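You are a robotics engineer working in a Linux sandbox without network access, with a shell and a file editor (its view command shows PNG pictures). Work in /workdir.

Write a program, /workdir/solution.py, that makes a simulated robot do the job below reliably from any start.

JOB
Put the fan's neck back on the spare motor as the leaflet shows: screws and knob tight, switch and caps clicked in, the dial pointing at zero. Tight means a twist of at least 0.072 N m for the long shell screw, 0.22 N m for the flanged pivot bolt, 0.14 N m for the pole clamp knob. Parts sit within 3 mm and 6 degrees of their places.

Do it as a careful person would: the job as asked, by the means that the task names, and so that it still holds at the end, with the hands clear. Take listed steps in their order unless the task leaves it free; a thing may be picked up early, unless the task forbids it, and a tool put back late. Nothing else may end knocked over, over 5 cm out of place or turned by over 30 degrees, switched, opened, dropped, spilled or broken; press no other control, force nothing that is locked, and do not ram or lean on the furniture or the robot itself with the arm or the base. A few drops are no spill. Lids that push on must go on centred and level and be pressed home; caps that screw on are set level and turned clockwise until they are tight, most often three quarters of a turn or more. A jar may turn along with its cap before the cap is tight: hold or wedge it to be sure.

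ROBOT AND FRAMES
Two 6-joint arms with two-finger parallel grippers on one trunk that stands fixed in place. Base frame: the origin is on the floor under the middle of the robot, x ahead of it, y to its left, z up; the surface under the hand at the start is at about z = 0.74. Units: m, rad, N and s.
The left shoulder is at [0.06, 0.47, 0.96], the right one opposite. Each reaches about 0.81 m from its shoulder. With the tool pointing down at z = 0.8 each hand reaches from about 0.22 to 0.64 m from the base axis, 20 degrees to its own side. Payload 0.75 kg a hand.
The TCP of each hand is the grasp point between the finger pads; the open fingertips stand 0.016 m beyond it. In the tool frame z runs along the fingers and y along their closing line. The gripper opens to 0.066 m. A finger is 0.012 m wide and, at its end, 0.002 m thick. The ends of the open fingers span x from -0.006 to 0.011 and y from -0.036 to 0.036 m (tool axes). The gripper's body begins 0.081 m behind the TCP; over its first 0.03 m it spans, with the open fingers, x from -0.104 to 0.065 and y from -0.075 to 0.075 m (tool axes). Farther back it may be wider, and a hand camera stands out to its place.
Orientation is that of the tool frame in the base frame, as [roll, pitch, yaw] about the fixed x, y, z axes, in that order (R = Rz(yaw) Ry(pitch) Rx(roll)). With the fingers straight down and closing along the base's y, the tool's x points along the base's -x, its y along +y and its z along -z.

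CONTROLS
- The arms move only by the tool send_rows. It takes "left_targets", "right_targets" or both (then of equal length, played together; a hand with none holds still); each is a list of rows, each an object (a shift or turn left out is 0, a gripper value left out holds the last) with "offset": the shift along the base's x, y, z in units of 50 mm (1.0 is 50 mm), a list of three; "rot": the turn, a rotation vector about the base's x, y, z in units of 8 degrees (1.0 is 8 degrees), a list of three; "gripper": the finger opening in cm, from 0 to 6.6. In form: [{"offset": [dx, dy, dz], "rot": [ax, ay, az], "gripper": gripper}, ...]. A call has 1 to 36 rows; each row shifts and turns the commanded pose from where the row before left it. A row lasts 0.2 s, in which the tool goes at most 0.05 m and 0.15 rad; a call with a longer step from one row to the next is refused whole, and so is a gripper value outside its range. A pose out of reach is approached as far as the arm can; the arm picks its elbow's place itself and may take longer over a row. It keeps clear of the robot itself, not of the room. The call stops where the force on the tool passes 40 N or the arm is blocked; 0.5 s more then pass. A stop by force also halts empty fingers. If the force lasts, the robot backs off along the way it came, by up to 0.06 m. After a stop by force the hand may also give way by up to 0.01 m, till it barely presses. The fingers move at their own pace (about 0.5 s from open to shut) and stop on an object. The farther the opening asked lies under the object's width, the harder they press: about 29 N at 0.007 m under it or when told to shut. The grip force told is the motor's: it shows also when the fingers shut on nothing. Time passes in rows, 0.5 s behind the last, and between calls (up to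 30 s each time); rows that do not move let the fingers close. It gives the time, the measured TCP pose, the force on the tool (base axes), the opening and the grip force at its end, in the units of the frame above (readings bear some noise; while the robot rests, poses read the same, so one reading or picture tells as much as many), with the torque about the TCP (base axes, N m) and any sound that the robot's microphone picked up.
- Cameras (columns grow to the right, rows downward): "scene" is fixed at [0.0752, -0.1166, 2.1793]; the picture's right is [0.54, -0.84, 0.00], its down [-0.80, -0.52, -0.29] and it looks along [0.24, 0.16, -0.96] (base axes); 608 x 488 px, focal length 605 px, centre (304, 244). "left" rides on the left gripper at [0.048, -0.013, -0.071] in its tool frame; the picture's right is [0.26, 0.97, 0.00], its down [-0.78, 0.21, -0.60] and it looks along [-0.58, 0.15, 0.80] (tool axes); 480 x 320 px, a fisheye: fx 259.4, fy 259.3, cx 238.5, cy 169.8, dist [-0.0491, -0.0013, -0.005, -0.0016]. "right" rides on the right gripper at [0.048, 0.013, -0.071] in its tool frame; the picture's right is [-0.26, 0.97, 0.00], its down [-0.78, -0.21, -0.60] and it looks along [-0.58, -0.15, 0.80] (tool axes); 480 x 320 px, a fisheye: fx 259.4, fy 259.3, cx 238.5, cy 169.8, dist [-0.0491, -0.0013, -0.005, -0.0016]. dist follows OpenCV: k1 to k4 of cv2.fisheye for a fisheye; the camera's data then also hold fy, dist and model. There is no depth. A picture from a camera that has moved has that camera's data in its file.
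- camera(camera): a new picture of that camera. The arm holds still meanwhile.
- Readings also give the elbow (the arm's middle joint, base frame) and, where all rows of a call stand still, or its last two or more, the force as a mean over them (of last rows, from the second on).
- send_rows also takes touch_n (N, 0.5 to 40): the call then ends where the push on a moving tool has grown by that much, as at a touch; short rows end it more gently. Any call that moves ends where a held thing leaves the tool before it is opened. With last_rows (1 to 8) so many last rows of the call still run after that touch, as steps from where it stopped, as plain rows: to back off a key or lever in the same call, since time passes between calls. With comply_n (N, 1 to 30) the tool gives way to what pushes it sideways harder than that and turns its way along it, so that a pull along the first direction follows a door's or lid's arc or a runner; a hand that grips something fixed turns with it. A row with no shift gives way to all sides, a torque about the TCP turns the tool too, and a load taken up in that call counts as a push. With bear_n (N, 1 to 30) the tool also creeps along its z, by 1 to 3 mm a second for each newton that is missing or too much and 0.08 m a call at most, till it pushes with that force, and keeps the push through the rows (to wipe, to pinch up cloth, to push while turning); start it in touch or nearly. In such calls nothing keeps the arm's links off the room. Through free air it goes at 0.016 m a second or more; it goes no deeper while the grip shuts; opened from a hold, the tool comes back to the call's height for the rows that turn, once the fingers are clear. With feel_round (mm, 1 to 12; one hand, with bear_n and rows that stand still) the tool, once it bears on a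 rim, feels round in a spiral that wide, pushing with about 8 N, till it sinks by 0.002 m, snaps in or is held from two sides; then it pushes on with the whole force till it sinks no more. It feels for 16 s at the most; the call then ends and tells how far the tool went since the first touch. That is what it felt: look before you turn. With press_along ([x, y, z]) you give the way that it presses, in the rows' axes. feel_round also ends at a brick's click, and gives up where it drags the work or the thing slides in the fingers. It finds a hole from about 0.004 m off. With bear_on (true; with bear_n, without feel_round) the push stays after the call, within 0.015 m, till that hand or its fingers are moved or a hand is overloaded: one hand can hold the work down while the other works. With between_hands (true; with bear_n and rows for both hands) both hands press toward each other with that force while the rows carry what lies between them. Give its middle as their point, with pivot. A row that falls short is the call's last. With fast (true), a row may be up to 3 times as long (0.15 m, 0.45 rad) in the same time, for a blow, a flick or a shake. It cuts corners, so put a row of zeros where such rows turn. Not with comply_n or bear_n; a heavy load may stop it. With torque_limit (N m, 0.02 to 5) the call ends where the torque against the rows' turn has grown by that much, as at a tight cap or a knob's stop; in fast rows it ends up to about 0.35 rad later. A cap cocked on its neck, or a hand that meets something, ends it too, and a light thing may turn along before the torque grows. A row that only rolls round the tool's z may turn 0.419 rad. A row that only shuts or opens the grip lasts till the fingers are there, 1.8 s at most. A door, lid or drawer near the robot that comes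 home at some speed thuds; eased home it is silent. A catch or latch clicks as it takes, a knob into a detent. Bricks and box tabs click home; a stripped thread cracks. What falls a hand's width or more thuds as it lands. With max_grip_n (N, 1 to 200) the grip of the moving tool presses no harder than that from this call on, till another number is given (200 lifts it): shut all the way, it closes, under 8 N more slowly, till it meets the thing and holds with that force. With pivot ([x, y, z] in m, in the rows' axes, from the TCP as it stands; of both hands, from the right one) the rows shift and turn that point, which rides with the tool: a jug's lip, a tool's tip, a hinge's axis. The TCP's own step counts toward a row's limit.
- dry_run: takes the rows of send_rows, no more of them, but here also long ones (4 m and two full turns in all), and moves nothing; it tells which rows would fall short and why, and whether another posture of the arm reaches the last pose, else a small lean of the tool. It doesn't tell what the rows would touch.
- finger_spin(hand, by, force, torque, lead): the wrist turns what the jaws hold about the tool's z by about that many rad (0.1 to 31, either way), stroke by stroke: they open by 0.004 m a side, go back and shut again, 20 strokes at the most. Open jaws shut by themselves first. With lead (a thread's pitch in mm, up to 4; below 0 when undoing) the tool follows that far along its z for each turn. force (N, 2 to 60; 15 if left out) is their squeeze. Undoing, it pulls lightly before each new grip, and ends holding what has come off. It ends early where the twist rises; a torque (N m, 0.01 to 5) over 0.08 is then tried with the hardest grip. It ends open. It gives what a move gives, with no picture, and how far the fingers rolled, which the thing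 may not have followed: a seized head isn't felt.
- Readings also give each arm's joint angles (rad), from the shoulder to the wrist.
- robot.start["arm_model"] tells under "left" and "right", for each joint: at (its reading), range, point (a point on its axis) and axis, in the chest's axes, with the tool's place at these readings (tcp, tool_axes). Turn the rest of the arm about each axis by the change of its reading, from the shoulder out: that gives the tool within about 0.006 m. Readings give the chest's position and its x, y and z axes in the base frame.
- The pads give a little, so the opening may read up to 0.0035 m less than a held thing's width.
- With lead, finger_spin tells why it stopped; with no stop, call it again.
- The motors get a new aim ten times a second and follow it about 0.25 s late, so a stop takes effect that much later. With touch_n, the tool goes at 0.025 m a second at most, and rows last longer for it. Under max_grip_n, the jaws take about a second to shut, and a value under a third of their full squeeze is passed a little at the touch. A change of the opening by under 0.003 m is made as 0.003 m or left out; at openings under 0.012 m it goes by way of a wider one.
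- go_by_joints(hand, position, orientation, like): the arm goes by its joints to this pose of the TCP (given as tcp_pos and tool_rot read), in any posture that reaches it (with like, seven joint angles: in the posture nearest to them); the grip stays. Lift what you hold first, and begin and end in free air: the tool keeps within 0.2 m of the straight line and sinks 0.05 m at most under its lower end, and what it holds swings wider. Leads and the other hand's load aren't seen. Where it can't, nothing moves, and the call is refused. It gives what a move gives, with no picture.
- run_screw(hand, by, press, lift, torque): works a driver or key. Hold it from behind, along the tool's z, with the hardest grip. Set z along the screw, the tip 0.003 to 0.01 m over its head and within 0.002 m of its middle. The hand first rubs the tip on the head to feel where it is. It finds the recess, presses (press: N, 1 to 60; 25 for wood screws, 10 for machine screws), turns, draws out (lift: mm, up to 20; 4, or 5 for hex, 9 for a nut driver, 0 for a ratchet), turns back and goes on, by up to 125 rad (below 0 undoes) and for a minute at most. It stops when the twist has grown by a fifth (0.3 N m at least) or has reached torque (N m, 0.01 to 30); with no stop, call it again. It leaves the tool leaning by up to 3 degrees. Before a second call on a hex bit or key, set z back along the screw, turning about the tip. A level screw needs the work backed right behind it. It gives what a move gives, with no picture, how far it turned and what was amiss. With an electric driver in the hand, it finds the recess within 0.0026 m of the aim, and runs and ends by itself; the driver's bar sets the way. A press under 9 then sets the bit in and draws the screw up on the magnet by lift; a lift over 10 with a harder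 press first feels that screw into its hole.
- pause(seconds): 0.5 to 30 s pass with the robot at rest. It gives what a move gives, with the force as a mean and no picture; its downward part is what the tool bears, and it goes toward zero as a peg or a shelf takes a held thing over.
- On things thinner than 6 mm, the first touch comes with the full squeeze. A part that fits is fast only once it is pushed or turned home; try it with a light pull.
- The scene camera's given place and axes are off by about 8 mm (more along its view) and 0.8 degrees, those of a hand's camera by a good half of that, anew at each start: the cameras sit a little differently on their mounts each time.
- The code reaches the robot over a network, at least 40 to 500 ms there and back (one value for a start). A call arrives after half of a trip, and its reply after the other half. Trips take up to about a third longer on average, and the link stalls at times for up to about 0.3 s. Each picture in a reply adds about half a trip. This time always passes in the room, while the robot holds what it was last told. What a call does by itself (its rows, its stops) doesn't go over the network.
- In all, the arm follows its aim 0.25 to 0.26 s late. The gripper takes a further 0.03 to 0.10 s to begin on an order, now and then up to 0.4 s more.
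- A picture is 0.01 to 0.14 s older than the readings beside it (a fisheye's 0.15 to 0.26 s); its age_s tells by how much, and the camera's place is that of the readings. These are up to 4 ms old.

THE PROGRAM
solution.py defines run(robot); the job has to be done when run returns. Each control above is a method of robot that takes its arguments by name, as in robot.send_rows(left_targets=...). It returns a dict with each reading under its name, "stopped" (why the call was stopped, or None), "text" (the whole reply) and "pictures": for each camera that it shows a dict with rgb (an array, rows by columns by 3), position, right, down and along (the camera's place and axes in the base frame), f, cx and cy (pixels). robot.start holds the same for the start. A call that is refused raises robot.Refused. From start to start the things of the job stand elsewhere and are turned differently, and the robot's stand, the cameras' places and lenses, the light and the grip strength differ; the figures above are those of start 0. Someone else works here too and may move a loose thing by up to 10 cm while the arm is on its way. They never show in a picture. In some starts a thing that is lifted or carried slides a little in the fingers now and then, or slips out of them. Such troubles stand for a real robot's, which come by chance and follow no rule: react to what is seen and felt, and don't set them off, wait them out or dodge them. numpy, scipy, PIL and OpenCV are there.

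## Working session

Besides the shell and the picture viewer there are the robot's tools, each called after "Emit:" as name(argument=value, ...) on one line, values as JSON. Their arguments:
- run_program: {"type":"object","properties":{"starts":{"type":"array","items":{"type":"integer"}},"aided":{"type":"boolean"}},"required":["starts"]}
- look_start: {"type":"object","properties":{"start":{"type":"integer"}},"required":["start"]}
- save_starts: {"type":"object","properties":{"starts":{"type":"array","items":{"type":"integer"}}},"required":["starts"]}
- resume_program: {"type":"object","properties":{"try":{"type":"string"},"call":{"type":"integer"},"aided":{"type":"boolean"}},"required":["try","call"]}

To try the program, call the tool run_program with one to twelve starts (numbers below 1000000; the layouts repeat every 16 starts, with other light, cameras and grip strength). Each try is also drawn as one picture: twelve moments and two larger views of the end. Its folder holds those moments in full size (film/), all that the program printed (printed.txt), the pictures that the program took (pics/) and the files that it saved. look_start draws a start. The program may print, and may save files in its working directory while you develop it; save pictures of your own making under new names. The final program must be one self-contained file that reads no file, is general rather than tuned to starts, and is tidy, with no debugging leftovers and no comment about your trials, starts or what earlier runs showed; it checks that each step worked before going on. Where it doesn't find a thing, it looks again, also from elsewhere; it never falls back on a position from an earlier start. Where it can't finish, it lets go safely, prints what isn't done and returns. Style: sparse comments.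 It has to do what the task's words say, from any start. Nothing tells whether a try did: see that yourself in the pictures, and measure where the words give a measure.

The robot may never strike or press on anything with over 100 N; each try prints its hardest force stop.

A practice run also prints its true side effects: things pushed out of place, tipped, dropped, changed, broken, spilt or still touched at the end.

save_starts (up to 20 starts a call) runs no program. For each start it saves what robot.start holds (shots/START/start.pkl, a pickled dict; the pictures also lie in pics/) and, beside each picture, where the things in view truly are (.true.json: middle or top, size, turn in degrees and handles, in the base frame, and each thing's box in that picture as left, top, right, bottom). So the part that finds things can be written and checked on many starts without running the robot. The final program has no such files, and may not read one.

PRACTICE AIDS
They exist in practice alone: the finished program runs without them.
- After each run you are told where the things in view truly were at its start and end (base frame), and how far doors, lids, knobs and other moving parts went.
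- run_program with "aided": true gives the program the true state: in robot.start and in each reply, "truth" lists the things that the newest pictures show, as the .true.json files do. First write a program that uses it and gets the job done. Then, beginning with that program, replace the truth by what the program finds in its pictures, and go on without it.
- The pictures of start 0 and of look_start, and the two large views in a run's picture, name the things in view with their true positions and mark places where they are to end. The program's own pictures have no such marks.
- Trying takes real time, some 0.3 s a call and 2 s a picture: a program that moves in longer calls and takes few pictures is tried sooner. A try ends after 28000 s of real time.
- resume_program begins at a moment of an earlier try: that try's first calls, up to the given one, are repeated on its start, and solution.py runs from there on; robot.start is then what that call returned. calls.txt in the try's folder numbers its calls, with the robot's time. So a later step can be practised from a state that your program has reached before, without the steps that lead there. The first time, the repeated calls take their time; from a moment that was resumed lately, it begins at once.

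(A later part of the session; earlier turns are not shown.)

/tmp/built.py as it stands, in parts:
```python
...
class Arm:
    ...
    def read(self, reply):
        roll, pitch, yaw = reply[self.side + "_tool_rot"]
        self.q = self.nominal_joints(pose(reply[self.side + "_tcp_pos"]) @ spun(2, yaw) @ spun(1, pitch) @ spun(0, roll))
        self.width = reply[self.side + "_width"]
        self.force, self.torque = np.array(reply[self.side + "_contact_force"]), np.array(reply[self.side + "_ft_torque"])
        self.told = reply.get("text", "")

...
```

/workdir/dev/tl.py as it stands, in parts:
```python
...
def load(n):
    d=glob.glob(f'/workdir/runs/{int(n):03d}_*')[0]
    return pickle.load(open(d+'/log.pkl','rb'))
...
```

```bash
cd /workdir/dev && for f in mk.py hooks.py aid.py m_aided.py ov.py lib.py t3.py tl.py; do echo "#### $f"; cat $f; done; cat ../runs/007_start1/log.txt | head -80
```

```text
#### mk.py
# mk.py main.py "dict(...)"  -> development build ; mk.py final -> plain build
import sys,glob,re
src=re.sub(r'~(?=-?\d)','',''.join(open(f).read() for f in sorted(glob.glob('/workdir/src/[a-y]_*.py'))))
R=lambda f:open('/workdir/dev/'+f).read()
open('/workdir/solution.py','w').write("import os\nos.environ['OPENBLAS_NUM_THREADS']='1'\n"+src+R('aid.py')+R('hooks.py')+'CFG=%s\n'%sys.argv[2]+R(sys.argv[1]))
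#### hooks.py


import pickle,time,os,traceback,re
np.set_printoptions(linewidth=220,suppress=True,precision=1)
cv2.setNumThreads(1)
class Spy:
    def __init__(s,r,n=0): s.r=r; s.start=r.start; s.Refused=r.Refused; s.n=n; s.last=r.start; s.truth=r.start.get('truth'); s.f=open('calls.pkl','wb'); pickle.dump((n,'start',{},r.start),s.f)
    def __getattr__(s,name):
        if name.startswith('__'): raise AttributeError(name)
        def call(**k):
            r=getattr(s.r,name)(**k); s.n+=1; s.truth=r.get('truth') or s.truth
            pickle.dump((s.n,name,k,{a:b for a,b in r.items() if a!='truth' or name=='camera'}),s.f)
            if 'clock' in r:
                s.last=r; t=[l for l in r['text'].split('\n') if l and not re.match(r'(left_|right_|chest|clock|truth|stops so|left joints allow|right joints allow)',l)]
                if t: say('TEXT',*t)
            return r
        return call
LOGF=None; SPY=None; JOB=None; T0=time.time()
def fmt(v): return ','.join('%.1f'%x for x in np.ravel(v))
def say(*w):
    print(SPY.n,'%.0fs'%SPY.last['clock'],*[fmt(x) if isinstance(x,np.ndarray) else '%.2f'%x if isinstance(x,float) else x for x in w],file=LOGF,flush=True)
def crop(p,part,T,name,others=()):
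    X=apply(inv(p.T)@T,part.shape.middle[None]); k=min(6,150/(max(part.shape.radius*1.1,0.03)/norm(X)*260)); c=p.project(X)[0]
    M=np.array([[-k,0,150+k*c[0]],[0,-k,150+k*c[1]]]); im=cv2.warpAffine(p.rgb[:,:,::-1].copy(),M,(300,300),flags=cv2.INTER_CUBIC); E=p.visible(part.shape,T,list(others),3)
    for q in (p.trace(E,T)[0]@M[:,:2].T+M[:,2] if len(E) else ()): cv2.circle(im,tuple(np.round(q*8).astype(int)),5,(255,255,0),-1,cv2.LINE_AA,3)
    cv2.putText(im,'%d %s'%(SPY.n,name),(3,14),0,0.5,(0,255,0),1); cv2.imwrite('ov/%04d_%s.jpg'%(SPY.n,name.replace(' ','_')),im)
def true_of(part):
    if not SPY.truth: return None
    key=[k for k,p in JOB.parts.items() if p is part][0]; c=[t for t in SPY.truth if NAMES.get(t['name'],'screw' if 'shell screw' in t['name'] else '')==key.rstrip('12')]
    return c
def off_truth(part,T):
    c=true_of(part)
    if not c: return ''
    m=apply(true_bench(SPY.truth)@inv(JOB.bench.T)@T,part.shape.middle); t=min(c,key=lambda t:norm(m-t['centre']))
    return 'est-true %s tilt %.0f/%s yaw %.0f/%s'%(fmt((m-t['centre'])*1000),angle(T[:3,2],EZ),t['tilt'],heading(T[:3,0]),t['yaw'])
def note(what,*a):
    if what in('refine','grasp'):
        part,pics,fit=a[:3]; T=a[3] if len(a)>3 else part.T; m=part.shape.middle
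        say(what,part.name,'n',fit.count,'score',fit.score,'moved',(apply(fit.T,m)-apply(T,m))*1000,rotvec(fit.T[:3,:3]@T[:3,:3].T)/DEG,off_truth(part,fit.T))
        crop(pics[-1],part,fit.T,what+' '+part.name,JOB.things(part))
    elif what in('settled','gripped','sink','press','inserted'):
        arm,T,pt=a; say(what,(apply(arm.tool,pt)-apply(T,pt))*1000,'rot',rotvec(arm.tool[:3,:3]@T[:3,:3].T)/DEG,'F',arm.force,'w %.1f z %.1f'%(arm.width*1000,(arm.tool[2,3]-TABLE)*1000),*(('lag',arm.lag*1000) if what=='settled' else ()))
    elif what=='picture':
        arm=a[0]
        if CFG.get('extra') and arm.held is not None:
            p=arm.picture(); crop(p,arm.held,arm.tool@arm.grasp,'at '+arm.held.name,JOB.things()); say('held',off_truth(arm.held,arm.tool@arm.grasp))
    else: say(what,*a)
ARMKEYS=('errors','doubt','sightings','aim','way','lag','in_step','grasp')
def snapshot(key):
    J=JOB; pickle.dump(dict(n=SPY.n,start=SPY.start,bench=J.bench.T,parts={k:(p.T,p.fitted) for k,p in J.parts.items()},arms=[{k:getattr(a,k) for k in ARMKEYS} for a in J.arms]),open('state_%s.pkl'%key,'wb'))
    say('STEP',key,'real %.0f cpu %.0f'%(time.time()-T0,time.process_time()))
def begin(robot):
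    global LOGF,SPY,JOB
    os.makedirs('ov',exist_ok=True); LOGF=open('log.txt','w'); SPY=Spy(robot)
    if CFG.get('state'):
        S=pickle.load(open('/workdir/runs/%s/state_%s.pkl'%CFG['state'],'rb')); SPY.start=S['start']; SPY.n=S['n']
    JOB=Job(SPY)
    if CFG.get('state'):
        JOB.bench.T=S['bench']
        for k,v in S['parts'].items(): JOB.parts[k].T,JOB.parts[k].fitted=v
        for a,d in zip(JOB.arms,S['arms']): a.__dict__.update(d); a.read(robot.start)
    return JOB
def run(robot):
    job=begin(robot)
    try: main(job)
    except Exception: say(traceback.format_exc()); print(traceback.format_exc()[-200:])
    snapshot('end'); SPY.f.close()
#### aid.py


NAMES={'toothed tilt ring':'ring','red fibre washer':'washer','grey pivot cap':'cap','black capacitor':'capacitor','orange terminal block':'terminal','black pole sleeve':'sleeve','rotary speed switch':'switch','pointer dial':'dial','lower neck shell':'lower','upper neck shell':'upper','rubber cord bush':'bush','flanged pivot bolt':'bolt','pole clamp knob':'knob'}
def true_bench(truth):
    c=[t for t in truth if 'driver' in t['name']][0]['centre']; return pose([0.51+round((c[0]-0.519)*20)/20,0.13+round((c[1]+0.225)*20)/20,TABLE])
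def true_pose(t,part,yaw=None):
    k=NAMES.get(t['name'],'screw'); R=turn(EZ,t['yaw'] if yaw is None else yaw)@turn(EY,t['tilt'])
    if k in('lower','upper'): R=R@turn(EZ,90)
    if k=='sleeve': R=turn(EZ,t['yaw']+90)@turn(EY,90)
    return pose(t['centre'])@R@pose(-part.shape.middle)
def fill(room,truth,B=None):
    B0=true_bench(truth); room.bench.T=B=B0 if B is None else B
    for t in truth:
        if t['name'] in NAMES: p=room.parts[NAMES[t['name']]]; p.T=B@inv(B0)@true_pose(t,p)
    room.parts['screw1'].T=B@shift(45,-172,4); room.parts['screw2'].T=B@shift(45,-200,4)
#### m_aided.py
def main(job):
    if not CFG.get('state'):
        fill(job,SPY.truth); job.survey(); fill(job,SPY.truth)
        for p in job.pictures: p.arm.place(p)
        for t in SPY.truth:
            k=NAMES.get(t['name'])
            if k and (t['tilt']%180 or k=='knob'):
                part=job.parts[k]; fits=[Fit(part.shape,T,part.doubt(T,1,(1,1,5)),job.pictures,job.things(part),()) for T in [true_pose(t,part,y) for y in range(0,360 if t['tilt']%180 else 45,10)]]
                f=max(fits,key=lambda f:f.score); part.T=f.T; say('yaw',k,f.score)
    for key in CFG['steps']:
        snapshot(key); job.fit_part(key)
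#### ov.py
# ov.py run [from to] [filter]
import sys,glob,cv2
from tl import *
d=glob.glob('/workdir/runs/'+sys.argv[1]+('' if 'start' in sys.argv[1] else '*'))[0]; a,b=map(int,sys.argv[2:4]) if len(sys.argv)>3 else (0,99999)
import re
F=[f for f in sorted(glob.glob(d+'/ov/*.jpg')) if a<=int(f.split('/')[-1][:4])<=b and (len(sys.argv)<5 or re.search(sys.argv[4],f))][:25]
show(grid([cv2.imread(f) for f in F],min(5,len(F))))
#### lib.py
import glob,re,sys,time,pickle,json,os
sys.path.insert(0,'/workdir/dev')
def source(): return re.sub(r'~(?=-?\d)','',''.join(open(f).read() for f in sorted(glob.glob('/workdir/src/[a-y]_*.py'))))
open('/tmp/built.py','w').write(source()); exec(compile(source(),'/tmp/built.py','exec'))
from tl import ld,tagged,grid,lab,show
np.set_printoptions(linewidth=220,suppress=True,precision=2)
class Stub:
    class Refused(Exception): pass
    def __init__(s,start): s.start=start; s.next=None
    def camera(s,camera): return {'pictures':{camera:s.next}}
def replay(arm,d):
    arm.robot.next=d; arm.width=d['read'][arm.side+'_width']; return arm.picture()
def overlay(p,items,k=2,crop=None,size=None,others=()):
    uv=[p.trace(p.visible(sh,T,[it for j,it in enumerate(items) if j!=i]+list(others),1.5 if k>4 else 3),T)[0] for i,(sh,T) in enumerate(items)]
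    uv=np.vstack(uv) if uv else np.zeros((0,2))
    H,W=p.rgb.shape[:2]; c=np.array([(W-1)/2,(H-1)/2]) if crop is None else np.array(crop); size=size or (int(W*k),int(H*k))
    M=np.array([[-k,0,size[0]/2+k*c[0]],[0,-k,size[1]/2+k*c[1]]],float)
    im=cv2.warpAffine(p.rgb[:,:,::-1].copy(),M,size,flags=cv2.INTER_CUBIC)
    for q in uv@M[:,:2].T+M[:,2]: cv2.circle(im,tuple(np.round(q*8).astype(int)),6,(255,255,0),-1,cv2.LINE_AA,3)
    return im
exec(open('/workdir/dev/aid.py').read())
def shot(s):
    d=pickle.load(open(f'/workdir/shots/{s}/start.pkl','rb')); T={}
    for k in ('scene','left','right'):
        for t in json.load(open(f'/workdir/shots/{s}/pics/000_{k}.true.json'))['things']: T[t['name']]=t
    return d,list(T.values())
#### t3.py
from lib import *
for s in map(int,sys.argv[1:]):
    d,truth=shot(s); room=Room(Stub(d)); fill(room,truth); out=[]; t0=time.time()
    for k,seat in SEATS.items():
        p=room.parts[k]; S=(room.parts[seat.base] if seat.base else room.bench).T@seat.T; txt=k[:4]+':'
        try:
            for i in range(4):
                if p.T is None: break
                seats=lifted(S,seat.drop+seat.thread)@p.turns
                arm,g,st,via=room.route(p,seats); c,P=room.grip_costs(arm,p,seats if via is None else via,0.004)
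                tl=lambda T:round(angle((T@p.grips[g])[:3,2],-EZ)); txt+='%s%d/%d'%(arm.side[0].upper(),tl(st),tl(P[g])); p.T=P[g]
                if via is None: break
        except Trouble: txt+='!!!'
        p.T=S; out.append(txt)
    print(s,*out,'%.1fs'%(time.time()-t0))
#### tl.py
import pickle,cv2,numpy as np,glob,sys
def load(n):
    d=glob.glob(f'/workdir/runs/{int(n):03d}_*')[0]
    return pickle.load(open(d+'/log.pkl','rb'))
def pics(L):
    return [(h,p) for n,k,r in L[1:] for h,p in r.get('pictures',{}).items()]
def undist(p,f=500,W=800,H=600,pitch=0,yaw=0):
    from scipy.spatial.transform import Rotation as Rot
    u,v=np.meshgrid(np.arange(W)-W/2,np.arange(H)-H/2)
    d=np.stack([-u,-v,np.full_like(u,f)],-1)@Rot.from_euler('xy',[pitch,yaw],degrees=True).as_matrix().T
    r=np.hypot(d[...,0],d[...,1])+1e-9; th=np.arctan2(r,d[...,2]); k=p['dist']
    td=th*(1+k[0]*th**2+k[1]*th**4+k[2]*th**6+k[3]*th**8)
    return cv2.remap(np.ascontiguousarray(p['rgb'][:,:,::-1]),(p['cx']+p['f']*td*d[...,0]/r).astype('f4'),(p['cy']+p['fy']*td*d[...,1]/r).astype('f4'),cv2.INTER_CUBIC)
def grid(ims,n):
    ims=list(ims)
    while len(ims)%n: ims.append(ims[0]*0)
    return np.vstack([np.hstack(ims[i:i+n]) for i in range(0,len(ims),n)])
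def ld(n,s): return pickle.load(open(f'/workdir/runs/{int(n):03d}_start{s}/log.pkl','rb'))
def tagged(L):
    out=[];last=L[0][2]
    for n,k,r in L[1:]:
        if 'clock' in r: last=r
        for h,p in r.get('pictures',{}).items():
            p=dict(p,tag=k.get('tag'),hand=h,read={a:b for a,b in last.items() if a!='pictures'},truth=r.get('truth')); out.append(p)
    return out
def lab(im,t):
    im=np.ascontiguousarray(im); cv2.putText(im,str(t),(3,14),0,0.5,(0,255,0),1); return im
def show(im,n='a'): cv2.imwrite(f'/workdir/v/{n}.png',im)
def aim(p,X,f=1200,W=320,H=320):
    R=np.array([p['right'],p['down'],p['along']]); d=R@(np.array(X)-p['position']); d/=np.linalg.norm(d)
    return undist(p,f,W,H,-np.degrees(np.arcsin(d[1])),np.degrees(np.arctan2(d[0],d[2])))
4 7s fingers 0.39
6 10s fingers 0.43
12 28s calibrated 7 -3.1,1.2,0.8,-3.1,-2.3,-1.8,-0.2,6.3,0.2,0.8,-23.2,7.4,1.6,2.8,0.1,1.1,6.1,5.6
15 34s fingers 0.52
17 38s fingers 0.48
23 56s calibrated 7 5.8,0.4,0.6,-4.3,-7.1,13.4,1.2,6.6,-0.0,-28.6,14.1,-11.2,1.1,-0.7,1.9,-5.8,-4.6,-1.8
23 56s yaw sleeve 0.46
23 56s yaw bolt 0.35
23 56s yaw knob 0.49
23 56s STEP ring real 35 cpu 5
23 56s route ring right False 0.00
25 63s refine tilt ring n 274 score 0.51 moved 0.9,0.6,-0.2 -0.1,0.2,0.0 est-true 0.9,0.6,-0.2 tilt 0/0 yaw -165/-165.0
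28 66s settled -0.4,0.3,-0.6 rot -0.2,-0.0,0.1 F 2.5,0.6,3.2 w 53.0 z 24.1 lag 0.7,-20.8,-10.0,-0.6,5.1,3.8
35 72s settled -1.1,-1.4,-1.3 rot -0.1,0.4,-0.0 F -4.9,-3.8,3.6 w 53.0 z 16.4 lag 2.8,-20.8,-13.7,-3.1,0.9,2.8
36 73s gripped -1.4,-1.7,-1.5 rot -0.1,0.5,-0.0 F -8.2,-6.2,4.9 w 35.7 z 16.2
38 75s grasp tilt ring n 229 score 0.49 moved 0.3,-0.3,0.3 -0.0,0.6,0.0 est-true 1.0,0.5,-0.3 tilt 0/1 yaw 45/-165.0
43 81s settled -0.4,-0.3,2.6 rot -0.3,-0.3,-0.0 F -0.8,-0.8,-6.8 w 35.7 z 24.8 lag -1.6,-13.7,-10.7,-0.6,-1.8,-0.9
44 82s sink 2.1,0.1,-0.4 rot 0.2,-0.3,0.1 F 1.5,2.8,4.2 w 35.7 z 18.4
48 86s refine tilt ring n 274 score 0.35 moved -1.9,-1.6,-0.1 -0.0,0.0,-0.0 est-true -0.8,-0.5,3.0 tilt 0/0 yaw 75/-135.0
48 86s route ring left True 0.01
51 96s Traceback (most recent call last):
  File "solution.py", line 1353, in run
    try: main(job)
         ~~~~^^^^^
  File "solution.py", line 1367, in main
    snapshot(key); job.fit_part(key)
                   ~~~~~~~~~~~~^^^^^
  File "solution.py", line 1270, in fit_part
    self.take(arm, part, grip, start)
    ~~~~~~~~~^^^^^^^^^^^^^^^^^^^^^^^^
  File "solution.py", line 1160, in take
    self.refine(part, [self.look(arm)], (2, 2, 0.3), (0.3, 0.3, 3))
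    ~~~~~~~~~~~^^^^^^^^^^^^^^^^^^^^^^^^^^^^^^^^^^^^^^^^^^^^^^^^^^^^
  File "solution.py", line 1117, in refine
    note("refine", part, pictures, fit)
    ~~~~^^^^^^^^^^^^^^^^^^^^^^^^^^^^^^^
  File "solution.py", line 1327, in note
    say(what,part.name,'n',fit.count,'score',fit.score,'moved',(apply(fit.T,m)-apply(T,m))*1000,rotvec(fit.T[:3,:3]@T[:3,:3].T)/DEG,off_truth(part,fit.T))
                                                                                                                                    ~~~~~~~~~^^^^^^^^^^^^
  File "solution.py", line 1322, in off_truth
    m=apply(true_bench(SPY.truth)@inv(JOB.bench.T)@T,part.shape.middle); t=min(c,key=lambda t:norm(m-t['centre']))
            ~~~~~~~~~~^^^^^^^^^^^
  File "solution.py", line 1278, in true_bench
    c=[t for t in truth if 'driver' in t['name']][0]['centre']; return pose([0.51+round((c[0]-0.519)*20)/20,0.13+round((c[1]+0.225)*20)/20,TABLE])
      ~~~~~~~~~~~~~~~~~~~~~~~~~~~~~~~~~~~~~~~~~~~^^^
IndexError: list index out of range

51 96s STEP end real 60 cpu 7
```

```bash
cd /workdir/dev && python - <<'E'
import pickle
f=open('../runs/007_start1/calls.pkl','rb')
n,name,k,r=pickle.load(f)
for t in r['truth']: print(t)
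E
cat ../runs/007_start4/log.txt | head -30; ls ../runs/007_start1
```

```text
{'name': 'toothed tilt ring', 'centre': [0.448, -0.105, 0.744], 'size': [0.037, 0.037, 0.008], 'yaw': -165.0, 'tilt': 0, 'foot_top_z': [0.74, 0.748]}
{'name': 'lower neck shell', 'centre': [0.401, 0.296, 0.757], 'size': [0.096, 0.196, 0.034], 'yaw': -85.0, 'tilt': 0, 'foot_top_z': [0.74, 0.774]}
{'name': 'black capacitor', 'centre': [0.558, 0.041, 0.755], 'size': [0.032, 0.014, 0.03], 'yaw': 132.0, 'tilt': 0, 'foot_top_z': [0.74, 0.77]}
{'name': 'orange terminal block', 'centre': [0.471, 0.212, 0.752], 'size': [0.032, 0.014, 0.024], 'yaw': 23.0, 'tilt': 0, 'foot_top_z': [0.74, 0.764]}
{'name': 'black pole sleeve', 'centre': [0.307, 0.102, 0.756], 'size': [0.032, 0.053, 0.032], 'yaw': -17.0, 'tilt': 33, 'foot_top_z': [0.734, 0.778]}
{'name': 'upper neck shell', 'centre': [0.347, 0.461, 0.758], 'size': [0.096, 0.156, 0.036], 'yaw': 145.0, 'tilt': 0, 'foot_top_z': [0.74, 0.777]}
{'name': 'red fibre washer', 'centre': [0.292, -0.098, 0.742], 'size': [0.027, 0.027, 0.004], 'yaw': -89.0, 'tilt': 0, 'foot_top_z': [0.74, 0.744]}
{'name': 'rotary speed switch', 'centre': [0.479, -0.04, 0.771], 'size': [0.028, 0.028, 0.062], 'yaw': -48.0, 'tilt': 0, 'foot_top_z': [0.74, 0.802]}
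{'name': 'long shell screw', 'centre': [0.555, -0.042, 0.766], 'size': [0.009, 0.009, 0.044], 'yaw': -90.0, 'tilt': 0, 'foot_top_z': [0.744, 0.788]}
{'name': 'long shell screw', 'centre': [0.555, -0.07, 0.766], 'size': [0.009, 0.009, 0.044], 'yaw': -90.0, 'tilt': 0, 'foot_top_z': [0.744, 0.788]}
{'name': 'flanged pivot bolt', 'centre': [0.35, -0.188, 0.747], 'size': [0.021, 0.021, 0.03], 'yaw': -29.0, 'tilt': 71, 'foot_top_z': [0.73, 0.763]}
{'name': 'grey pivot cap', 'centre': [0.451, -0.181, 0.747], 'size': [0.035, 0.035, 0.014], 'yaw': 91.0, 'tilt': 0, 'foot_top_z': [0.74, 0.754]}
{'name': 'pointer dial', 'centre': [0.366, -0.121, 0.751], 'size': [0.034, 0.034, 0.023], 'yaw': -176.0, 'tilt': 0, 'foot_top_z': [0.74, 0.763]}
{'name': 'rubber cord bush', 'centre': [0.457, 0.024, 0.749], 'size': [0.015, 0.016, 0.018], 'yaw': -122.0, 'tilt': 0, 'foot_top_z': [0.74, 0.758]}
{'name': 'pole clamp knob', 'centre': [0.592, -0.212, 0.753], 'size': [0.032, 0.032, 0.027], 'yaw': -6.0, 'tilt': 0, 'foot_top_z': [0.74, 0.767]}
{'name': 'yellow cross screwdriver', 'centre': [0.519, -0.225, 0.848], 'size': [0.204, 0.034, 0.031], 'yaw': 83.0, 'tilt': 86, 'foot_top_z': [0.745, 0.951], 'handles': [[0.519, -0.229, 0.904]]}
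4 8s fingers 0.42
6 12s fingers 0.42
12 31s calibrated 7 6.3,5.7,-1.7,-4.0,-4.5,34.0,3.1,5.9,-9.3,-121.3,37.6,-18.0,2.1,-0.7,3.3,-3.0,-7.4,-7.2
15 38s fingers 0.51
17 42s fingers 0.48
23 61s calibrated 6 2.2,4.1,-1.6,-3.5,1.0,16.0,1.4,-3.4,1.1,-61.6,14.5,-25.5,1.1,0.8,-5.6,-2.7,-1.6,0.6
23 61s Traceback (most recent call last):
  File "solution.py", line 1353, in run
    try: main(job)
         ~~~~^^^^^
  File "solution.py", line 1359, in main
    fill(job,SPY.truth); job.survey(); fill(job,SPY.truth)
                                       ~~~~^^^^^^^^^^^^^^^
  File "solution.py", line 1285, in fill
    B0=true_bench(truth); room.bench.T=B=B0 if B is None else B
  File "solution.py", line 1278, in true_bench
    c=[t for t in truth if 'driver' in t['name']][0]['centre']; return pose([0.51+round((c[0]-0.519)*20)/20,0.13+round((c[1]+0.225)*20)/20,TABLE])
      ~~~~~~~~~~~~~~~~~~~~~~~~~~~~~~~~~~~~~~~~~~~^^^
IndexError: list index out of range

23 61s STEP end real 34 cpu 2
calls.pkl
calls.txt
film
film.png
log.txt
ov
pics
printed.txt
solution.py
state_end.pkl
state_ring.pkl
```

```bash
cd /workdir/dev && python - <<'E'
s=open('hooks.py').read()
s=s.replace("s.truth=r.get('truth') or s.truth\n","s.merge(r.get('truth'))\n")
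s=s.replace("    def __getattr__(s,name):","""    def merge(s,new):
        if new: s.truth=[t for t in s.truth or [] if t['name'] not in [u['name'] for u in new]]+list(new)
    def __getattr__(s,name):""")
s=s.replace("SPY.start=S['start']; SPY.n=S['n']","SPY.start=S['start']; SPY.n=S['n']; SPY.truth=S.get('truth'); SPY.merge(robot.start.get('truth'))")
s=s.replace("dict(n=SPY.n,start=SPY.start,","dict(n=SPY.n,start=SPY.start,truth=SPY.truth,")
open('hooks.py','w').write(s)
E
export OMP_NUM_THREADS=1 OPENBLAS_NUM_THREADS=1; python mk.py m_aided.py "dict(extra=1,steps=['ring','lower','switch','terminal','capacitor','sleeve','upper'])"
```

```text
(no output)
```

Emit:
run_program(starts=[1,17], aided=true)

```text
start 1: the program ran to its end; ended at 320 s after 248 calls; force stops 0; side effects: none; picture: runs/008_start1/film.png
truly, at the start (base frame, m): toothed tilt ring middle [0.448, -0.105, 0.744], turned -165.0 degrees; lower neck shell middle [0.401, 0.296, 0.757], turned -85.0 degrees; black capacitor middle [0.558, 0.041, 0.755], turned 132.0 degrees; orange terminal block middle [0.471, 0.212, 0.752], turned 23.0 degrees; black pole sleeve middle [0.307, 0.102, 0.756], turned -17.0 degrees; upper neck shell middle [0.347, 0.461, 0.758], turned 145.0 degrees; red fibre washer middle [0.292, -0.098, 0.742], turned -89.0 degrees; rotary speed switch middle [0.479, -0.04, 0.771], turned -48.0 degrees; long shell screw middle [0.555, -0.042, 0.766], turned -90.0 degrees; long shell screw middle [0.555, -0.07, 0.766], turned -90.0 degrees; flanged pivot bolt middle [0.35, -0.188, 0.747], turned -29.0 degrees; grey pivot cap middle [0.451, -0.181, 0.747], turned 91.0 degrees; pointer dial middle [0.366, -0.121, 0.751], turned -176.0 degrees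; rubber cord bush middle [0.457, 0.024, 0.749], turned -122.0 degrees; pole clamp knob middle [0.592, -0.212, 0.753], turned -6.0 degrees; yellow cross screwdriver middle [0.519, -0.225, 0.848], turned 83.0 degrees
truly, at the end (base frame, m): toothed tilt ring middle [0.51, 0.13, 0.802], turned -77.0 degrees; lower neck shell middle [0.429, 0.131, 0.803], turned -91.0 degrees; black capacitor middle [0.405, 0.131, 0.812], turned -90.0 degrees; orange terminal block middle [0.465, 0.13, 0.808], turned 89.0 degrees; black pole sleeve middle [0.307, 0.102, 0.756], turned -17.0 degrees; upper neck shell middle [0.347, 0.461, 0.758], turned 145.0 degrees; red fibre washer middle [0.292, -0.098, 0.742], turned -89.0 degrees; rotary speed switch middle [0.437, 0.131, 0.827], turned -2.0 degrees; long shell screw middle [0.555, -0.042, 0.766], turned -90.0 degrees; long shell screw middle [0.555, -0.07, 0.766], turned -90.0 degrees; flanged pivot bolt middle [0.35, -0.188, 0.747], turned -29.0 degrees; pointer dial middle [0.366, -0.121, 0.751], turned -176.0 degrees; rubber cord bush middle [0.457, 0.024, 0.749], turned -122.0 degrees; pole clamp knob middle [0.592, -0.212, 0.753], turned -6.0 degrees; new propeller middle [0.368, -0.616, 0.757], turned -40.0 degrees; yellow cross screwdriver middle [0.519, -0.225, 0.848], turned 83.0 degrees
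^^^^^^^^^^^^^^^^^^^^^^^^^^^^^^^^^^^^^^^^^^^^^^^^^^^^^
  File "solution.py", line 1046, in route
    raise Trouble(f"no way to take the {part.name}")
<run_path>.Trouble: no way to take the pole sleeve

start 17: the program ran to its end; ended at 381 s after 264 calls; force stops 0; side effects: none; picture: runs/008_start17/film.png
truly, at the start (base frame, m): toothed tilt ring middle [0.448, -0.105, 0.744], turned -165.0 degrees; lower neck shell middle [0.401, 0.296, 0.757], turned -85.0 degrees; black capacitor middle [0.558, 0.041, 0.755], turned 132.0 degrees; orange terminal block middle [0.471, 0.212, 0.752], turned 23.0 degrees; black pole sleeve middle [0.307, 0.102, 0.756], turned -17.0 degrees; upper neck shell middle [0.347, 0.461, 0.758], turned 145.0 degrees; red fibre washer middle [0.292, -0.098, 0.742], turned -89.0 degrees; rotary speed switch middle [0.479, -0.04, 0.771], turned -48.0 degrees; long shell screw middle [0.555, -0.07, 0.766], turned -90.0 degrees; flanged pivot bolt middle [0.35, -0.188, 0.747], turned -29.0 degrees; grey pivot cap middle [0.451, -0.181, 0.747], turned 92.0 degrees; pointer dial middle [0.366, -0.121, 0.751], turned -176.0 degrees; rubber cord bush middle [0.457, 0.025, 0.749], turned -122.0 degrees; pole clamp knob middle [0.592, -0.212, 0.753], turned -6.0 degrees; yellow cross screwdriver middle [0.519, -0.225, 0.848], turned 83.0 degrees; leaflet middle [0.663, 0.468, 0.873], turned -89.0 degrees
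truly, at the end (base frame, m): toothed tilt ring middle [0.51, 0.13, 0.802], turned -77.0 degrees; lower neck shell middle [0.43, 0.129, 0.803], turned -89.0 degrees; black capacitor middle [0.412, 0.128, 0.811], turned -89.0 degrees; orange terminal block middle [0.465, 0.129, 0.808], turned 91.0 degrees; black pole sleeve middle [0.307, 0.102, 0.756], turned -17.0 degrees; upper neck shell middle [0.347, 0.461, 0.758], turned 145.0 degrees; red fibre washer middle [0.292, -0.098, 0.742], turned -89.0 degrees; rotary speed switch middle [0.439, 0.129, 0.827], turned 0.0 degrees; flanged pivot bolt middle [0.35, -0.188, 0.747], turned -29.0 degrees; grey pivot cap middle [0.451, -0.181, 0.747], turned 92.0 degrees; pointer dial middle [0.366, -0.121, 0.751], turned -176.0 degrees; rubber cord bush middle [0.457, 0.025, 0.749], turned -122.0 degrees; pole clamp knob middle [0.592, -0.212, 0.753], turned -6.0 degrees; new propeller middle [0.368, -0.616, 0.757], turned -40.0 degrees; yellow cross screwdriver middle [0.519, -0.225, 0.848], turned 83.0 degrees; black guard pin middle [0.392, -0.81, 0.876], turned -90.0 degrees
^^^^^^^^^^^^^^^^^^^^^^^^^^^^^^^^^^^^^^^^^^^^^^^^^^^^^
  File "solution.py", line 1046, in route
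    raise Trouble(f"no way to take the {part.name}")
<run_path>.Trouble: no way to take the pole sleeve
```

```bash
cd /workdir/dev && cut -c1-150 ../runs/008_start1/log.txt | sed -n '10,150p'; python ov.py 008_start1 0 999 'at_|refine'
```

```text
23 56s STEP ring real 40 cpu 5
23 56s route ring right False 0.00
25 62s refine tilt ring n 276 score 0.52 moved 0.7,0.6,-0.2 -0.1,0.2,0.0 est-true 0.7,0.6,-0.2 tilt 0/0 yaw -165/-165.0
33 70s settled 0.8,1.4,1.5 rot -0.1,-0.4,0.0 F 1.9,1.7,3.9 w 53.0 z 26.3 lag 1.0,-20.2,-7.0,3.1,-2.5,0.7
35 72s settled 0.1,-0.3,0.9 rot -0.0,-0.1,-0.2 F 12.7,12.8,-7.3 w 53.0 z 18.7 lag 1.1,-21.7,-8.7,-0.5,1.9,1.6
36 73s gripped 0.2,-1.2,1.5 rot -0.4,-0.1,-0.4 F 8.6,7.7,-0.9 w 35.8 z 19.2
38 75s grasp tilt ring n 228 score 0.52 moved 0.0,-0.6,0.3 0.1,0.9,0.0 est-true 0.6,0.4,-0.5 tilt 1/0 yaw 45/-164.0
41 79s settled -0.2,-0.9,-0.8 rot -0.1,0.1,-0.0 F -7.0,-13.6,4.2 w 35.8 z 24.4 lag 0.5,-16.4,-14.3,-0.2,0.1,-1.7
42 80s sink -0.2,-0.7,0.3 rot -0.1,0.1,-0.0 F -4.9,-11.7,4.2 w 35.8 z 22.0
46 84s refine tilt ring n 272 score 0.26 moved -1.3,-0.9,-0.1 -0.0,0.0,0.0 est-true 0.5,-0.5,3.0 tilt 0/0 yaw 75/-135.0
46 84s route ring left True 0.01
49 94s refine tilt ring n 276 score 0.26 moved -0.6,0.9,-0.5 0.1,0.1,-0.0 est-true -0.1,0.3,2.5 tilt 0/0 yaw 75/-135.0
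53 98s settled 0.4,0.0,-0.4 rot 0.2,-0.5,0.3 F 3.5,-7.2,-6.4 w 53.0 z 27.0 lag 1.3,-23.4,-11.2,-3.0,3.3,6.3
55 100s settled 0.2,-0.1,0.7 rot 0.0,0.0,-0.2 F -2.0,3.6,4.4 w 53.0 z 21.2 lag 1.0,-20.8,-9.1,-6.2,-0.7,-1.5
56 102s gripped -0.5,-0.6,-0.1 rot -0.2,0.2,0.4 F 3.0,-9.0,5.6 w 36.7 z 20.4
58 104s grasp tilt ring n 237 score 0.54 moved 0.7,-0.6,-1.6 2.0,1.5,-0.0 est-true 0.6,-0.1,1.1 tilt 3/0 yaw -60/-134.0
60 107s grasp tilt ring n 236 score 0.53 moved 0.2,0.2,-0.3 0.1,-0.9,-0.0 est-true 0.1,0.7,-0.8 tilt 1/3 yaw -15/-89.0
68 115s settled 1.8,-0.7,2.7 rot -0.1,-0.2,0.3 F -3.7,3.9,3.4 w 36.7 z 104.2 lag -1.6,-18.6,-9.4,-2.2,-3.8,3.4
69 115s held est-true -0.3,1.4,-0.6 tilt 0/2 yaw -15/-89.0
70 116s sink 0.6,-0.4,22.6 rot -0.2,-0.2,0.0 F 22.0,-16.0,-3.0 w 36.7 z 98.6
71 117s sink 1.1,-0.6,21.9 rot -0.2,-0.3,-0.2 F -0.8,1.4,9.1 w 36.7 z 97.9
72 118s sink 1.1,0.1,19.9 rot -0.2,-0.4,-0.1 F 9.0,-5.4,9.8 w 36.7 z 95.9
72 118s inserted 1.1,0.0,18.4 rot -0.2,-0.4,-0.1 F 9.0,-5.4,9.8 w 36.7 z 95.9
73 118s held est-true -0.2,0.7,-0.9 tilt 0/7 yaw -15/-90.0
77 123s refine tilt ring n 246 score 0.27 moved -3.6,2.3,-1.2 -0.2,-0.7,-0.0 est-true -2.8,2.0,16.9 tilt 1/0 yaw -15/-77.0
77 123s STEP lower real 89 cpu 7
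77 123s route lower left True 0.00
79 126s refine lower shell n 1768 score 0.51 moved -1.0,-0.1,0.4 0.0,0.0,0.3 est-true -1.0,-0.1,0.4 tilt 0/0 yaw 5/-85.0
87 134s settled 0.9,-0.5,-2.0 rot -0.4,-0.0,-0.5 F -1.2,-0.5,4.6 w 54.7 z 46.4 lag -1.4,-16.8,-0.5,-1.9,2.8,-3.1
94 140s settled -0.4,0.2,-2.5 rot -0.1,-0.5,-0.2 F -0.7,1.4,4.2 w 54.7 z 38.9 lag 0.8,-18.0,-9.4,-1.6,5.0,-0.8
95 142s gripped -0.6,0.1,-3.3 rot -0.1,-0.4,-0.2 F 0.1,-1.1,5.3 w 38.0 z 38.1
97 144s grasp lower shell n 1475 score 0.39 moved -1.1,-0.1,-0.0 0.2,0.2,-0.3 est-true -1.8,-0.4,0.8 tilt 0/0 yaw 5/-85.0
99 147s grasp lower shell n 1462 score 0.40 moved -0.0,0.0,-0.0 -0.0,0.0,-0.0 est-true -1.5,-0.3,1.0 tilt 1/1 yaw 0/-90.0
104 152s settled 0.1,0.0,0.4 rot -0.3,-0.4,0.1 F 8.2,-8.1,-7.4 w 38.0 z 98.5 lag 1.6,-22.1,-8.8,-1.2,3.8,4.2
105 152s held est-true -1.7,-0.2,0.3 tilt 0/1 yaw -0/-90.0
106 153s sink -1.2,1.0,15.4 rot 0.3,0.1,-0.2 F -8.0,8.9,2.9 w 38.0 z 96.8
107 154s sink -1.4,0.2,12.6 rot 0.2,0.1,-0.0 F -6.9,6.4,3.5 w 38.1 z 94.0
108 155s sink -1.9,0.9,8.5 rot 0.5,0.4,-0.2 F -5.8,5.1,2.4 w 38.0 z 90.0
109 156s sink -1.5,-0.4,5.8 rot 0.3,0.3,-0.1 F -0.8,1.0,4.4 w 38.0 z 87.2
110 157s sink -1.5,-0.5,2.9 rot 0.2,0.2,-0.1 F 0.3,-2.3,6.6 w 38.0 z 84.3
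111 158s sink -1.4,-0.5,2.8 rot 0.2,0.2,-0.1 F -0.5,-0.9,8.6 w 38.0 z 84.2
112 159s sink -1.4,-0.7,2.4 rot 0.1,0.1,-0.1 F 0.9,-3.4,9.9 w 38.0 z 83.9
112 159s inserted -1.4,-0.8,0.6 rot 0.1,0.1,-0.1 F 0.9,-3.4,9.9 w 38.0 z 83.9
113 159s held est-true -2.1,-0.8,0.0 tilt 0/0 yaw -0/-90.0
117 165s refine lower shell n 1703 score 0.50 moved 0.8,0.9,0.7 -0.2,-0.1,0.2 est-true -1.3,0.1,0.7 tilt 0/0 yaw 0/-90.0
117 165s STEP switch real 119 cpu 8
117 165s route switch left True 22.50
119 168s refine switch n 262 score 0.50 moved -0.7,-0.3,0.1 0.1,0.0,-0.0 est-true -0.7,-0.3,0.1 tilt 0/0 yaw -48/-48.0
127 176s settled 0.2,1.3,0.2 rot 0.4,-0.1,-0.2 F -11.6,14.8,3.1 w 43.0 z 38.7 lag -1.6,-24.9,-14.6,-4.3,-4.4,0.5
134 182s settled -1.9,2.3,-5.1 rot 1.0,0.7,-0.0 F -15.7,20.3,3.4 w 43.0 z 26.5 lag -1.2,-27.8,3.1,-0.9,-12.2,-2.4
135 183s gripped -0.9,1.9,-4.9 rot 0.8,0.6,0.1 F -1.4,1.9,3.5 w 26.8 z 26.6
137 185s grasp switch n 273 score 0.42 moved 0.4,-0.6,-0.2 -0.3,-2.0,1.0 est-true -0.4,0.3,0.1 tilt 2/1 yaw -47/-48.0
139 188s grasp switch n 268 score 0.37 moved 0.2,0.0,-0.2 0.3,-0.1,0.1 est-true 0.4,-0.4,-0.3 tilt 1/3 yaw 1/0.0
139 188s refine lower shell n 1172 score 0.46 moved 1.0,-0.4,-0.1 0.2,-0.4,-0.1 est-true -0.3,-0.3,0.6 tilt 0/0 yaw 0/-90.0
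142 192s settled -0.0,-0.2,-1.2 rot 0.1,-0.1,0.3 F 2.0,-3.1,4.2 w 26.8 z 85.4 lag 0.1,-19.2,-7.2,-2.1,-3.5,5.8
143 192s held est-true 0.1,-0.8,-0.1 tilt 0/2 yaw 0/-1.0
144 193s sink -0.2,0.3,6.2 rot 0.3,-0.1,0.0 F -7.6,8.7,8.8 w 26.8 z 83.8
145 194s sink 0.8,-0.1,6.3 rot -0.1,-0.0,0.2 F -4.2,2.3,12.7 w 26.8 z 83.9
146 195s press 0.0,0.0,0.0 rot 0.0,0.0,0.0 F -6.5,4.8,17.6 w 26.8 z 83.7
147 195s TEXT heard: snap
147 195s press 0.0,0.0,0.0 rot 0.0,0.0,0.0 F 3.1,-5.9,17.4 w 26.9 z 83.0
148 196s press 0.0,0.0,0.0 rot 0.0,0.0,0.0 F 3.0,-5.2,26.9 w 26.9 z 82.1
149 197s inserted 0.4,-0.3,3.0 rot 0.0,0.0,-0.1 F -10.4,8.9,10.2 w 26.9 z 82.1
150 197s held est-true 0.8,0.0,-0.6 tilt 0/0 yaw 0/-1.0
154 202s refine switch n 257 score 0.35 moved -0.0,0.7,-0.1 0.4,-3.1,-0.6 est-true 0.8,0.7,-0.8 tilt 3/0 yaw -1/-1.0
154 202s STEP terminal real 148 cpu 9
154 202s route terminal left True 7.50
156 207s refine terminal block n 108 score 0.68 moved 0.3,-0.4,-0.1 0.0,0.0,0.1 est-true 0.3,-0.4,-0.1 tilt 0/0 yaw 23/23.0
163 214s settled 0.1,-0.0,1.1 rot 0.2,-0.6,0.2 F 8.2,-4.5,-7.4 w 46.9 z 37.4 lag 0.9,-15.9,-11.3,-8.4,-0.4,5.3
170 220s settled 0.7,0.2,-1.4 rot -0.7,0.7,0.0 F -9.6,6.8,4.1 w 46.9 z 27.9 lag -7.5,-23.0,-3.8,-11.5,0.3,-10.8
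171 222s gripped -0.3,-1.6,-1.3 rot -1.0,1.0,0.8 F -5.5,3.1,3.3 w 30.8 z 28.0
173 224s grasp terminal block n 124 score 0.63 moved 0.5,-0.7,-0.3 0.6,-0.8,-0.3 est-true 0.1,0.1,-0.3 tilt 0/1 yaw -157/24.0
175 228s grasp terminal block n 121 score 0.62 moved 0.2,0.1,-0.3 -0.0,0.6,0.1 est-true 0.6,0.5,-0.4 tilt 0/0 yaw -90/90.0
175 228s refine lower shell n 858 score 0.57 moved -0.2,-1.4,0.2 -0.0,-0.1,0.4 est-true 0.4,0.3,0.8 tilt 0/0 yaw 1/-89.0
181 235s settled 0.2,-0.1,-0.9 rot -0.3,0.2,-0.0 F -1.9,2.9,5.0 w 30.8 z 87.9 lag -4.1,-19.9,-4.0,-3.3,-11.6,-4.1
182 235s held est-true 0.4,-0.4,-0.6 tilt 0/1 yaw -89/91.0
183 236s sink 1.1,-0.2,5.1 rot -0.5,-0.0,0.1 F 2.3,-1.2,4.4 w 30.8 z 84.9
184 237s sink 1.5,-0.3,4.6 rot -0.5,-0.1,0.1 F 1.0,0.6,12.0 w 30.8 z 84.4
184 237s inserted 1.5,-0.4,3.1 rot -0.5,-0.1,0.1 F 1.0,0.6,12.0 w 30.8 z 84.4
185 237s held est-true 0.4,0.3,-0.2 tilt 1/1 yaw -89/91.0
189 242s refine terminal block n 109 score 0.64 moved -0.2,-0.0,-0.0 -0.3,0.4,-0.3 est-true 0.2,0.2,-0.3 tilt 1/0 yaw -90/91.0
189 242s STEP capacitor real 179 cpu 10
189 242s route capacitor right False 37.50
192 252s refine capacitor n 144 score 0.73 moved 0.5,0.2,-0.1 0.1,-0.2,0.4 est-true 0.5,0.2,-0.1 tilt 0/0 yaw 132/132.0
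197 258s settled 0.3,0.0,0.6 rot -0.4,-0.4,0.0 F 3.5,4.7,-5.1 w 47.8 z 40.8 lag 2.5,-25.1,-6.1,3.8,-9.2,2.9
199 260s settled -0.0,0.2,-1.1 rot 0.1,0.0,0.0 F -15.8,-17.1,5.4 w 47.8 z 32.1 lag 2.8,-25.4,-6.0,-14.1,-6.1,15.4
200 261s gripped 2.3,0.1,-0.0 rot 0.4,-0.4,-0.4 F -7.3,-8.6,3.0 w 30.8 z 33.1
202 264s grasp capacitor n 143 score 0.74 moved 0.9,0.5,-0.4 -1.1,1.6,0.1 est-true 0.6,0.1,0.1 tilt 2/0 yaw -48/132.0
205 272s settled -0.1,-0.0,1.5 rot 0.1,-0.2,-0.3 F 2.0,3.1,3.6 w 30.8 z 40.9 lag 1.2,-16.6,-11.8,1.9,4.3,4.3
206 272s sink -1.9,-1.9,-0.9 rot -0.4,0.3,-0.1 F -9.3,-10.6,3.6 w 30.8 z 35.0
210 276s refine capacitor n 171 score 0.36 moved 0.9,-3.4,-0.1 -0.0,0.0,4.6 est-true 1.9,-2.4,2.8 tilt 0/0 yaw 50/-137.0
210 276s route capacitor left True 0.01
213 286s refine capacitor n 151 score 0.51 moved -2.4,3.2,-0.3 -0.2,-0.4,-6.6 est-true -0.5,0.8,2.5 tilt 0/0 yaw 43/-137.0
220 293s settled 0.0,0.8,-0.7 rot 0.5,-0.1,0.3 F -3.1,4.4,4.6 w 47.8 z 43.0 lag 0.3,-21.4,-7.2,-1.5,-6.4,6.5
227 299s settled -0.0,-0.1,1.2 rot -0.1,0.0,-0.2 F 2.1,-3.8,-4.4 w 47.8 z 37.8 lag 0.2,-18.3,-7.9,-1.7,-13.5,2.7
228 300s gripped 0.3,-0.3,1.4 rot -0.1,-0.2,-0.3 F 2.0,-3.6,-0.5 w 30.8 z 38.0
230 302s grasp capacitor n 120 score 0.61 moved 0.5,-0.1,-0.5 -1.2,-0.4,-0.3 est-true -0.5,0.5,2.4 tilt 2/0 yaw -137/-137.0
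232 305s grasp capacitor n 117 score 0.44 moved -0.3,0.1,0.0 -0.6,1.2,-0.7 est-true -0.9,0.5,2.3 tilt 1/1 yaw -90/-89.0
232 305s refine lower shell n 882 score 0.65 moved -0.4,-0.1,-0.1 0.1,0.2,0.1 est-true -0.0,0.2,0.7 tilt 0/0 yaw 1/-89.0
240 313s settled 0.3,-0.8,2.8 rot 0.3,0.1,-0.1 F -11.4,10.9,26.3 w 30.9 z 98.6 lag 0.1,23.0,7.8,-4.4,-7.2,-1.5
241 313s held est-true -1.7,-0.1,0.5 tilt 0/4 yaw -89/-89.0
242 314s sink 0.1,-0.9,11.6 rot -0.2,-0.1,0.0 F 5.0,-5.1,21.2 w 30.9 z 98.3
243 316s sink 0.3,-1.0,11.5 rot -0.4,-0.2,-0.1 F -8.7,8.4,32.6 w 30.8 z 98.2
243 316s inserted 0.4,-1.2,10.0 rot -0.4,-0.2,-0.1 F -8.7,8.4,32.6 w 30.8 z 98.2
244 316s held est-true -1.7,-0.4,1.3 tilt 0/4 yaw -89/-89.0
248 320s refine capacitor n 187 score 0.25 moved 0.0,1.8,-1.0 1.0,1.6,-1.3 est-true 7.3,-2.6,4.3 tilt 2/32 yaw -91/-90.0
248 320s STEP sleeve real 234 cpu 11
248 320s Traceback (most recent call last):
  File "solution.py", line 1355, in run
    try: main(job)
         ~~~~^^^^^
  File "solution.py", line 1369, in main
    snapshot(key); job.fit_part(key)
                   ~~~~~~~~~~~~^^^^^
  File "solution.py", line 1268, in fit_part
    arm, grip, start, stop = self.route(part, lifted(base.T @ seat.T, seat.drop + seat.thread) @ part.turns)
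                             ~~~~~~~~~~^^^^^^^^^^^^^^^^^^^^^^^^^^^^^^^^^^^^^^^^^^^^^^^^^^^^^^^^^^^^^^^^^^^^^
  File "solution.py", line 1046, in route
    raise Trouble(f"no way to take the {part.name}")
<run_path>.Trouble: no way to take the pole sleeve

248 320s STEP end real 234 cpu 11
```

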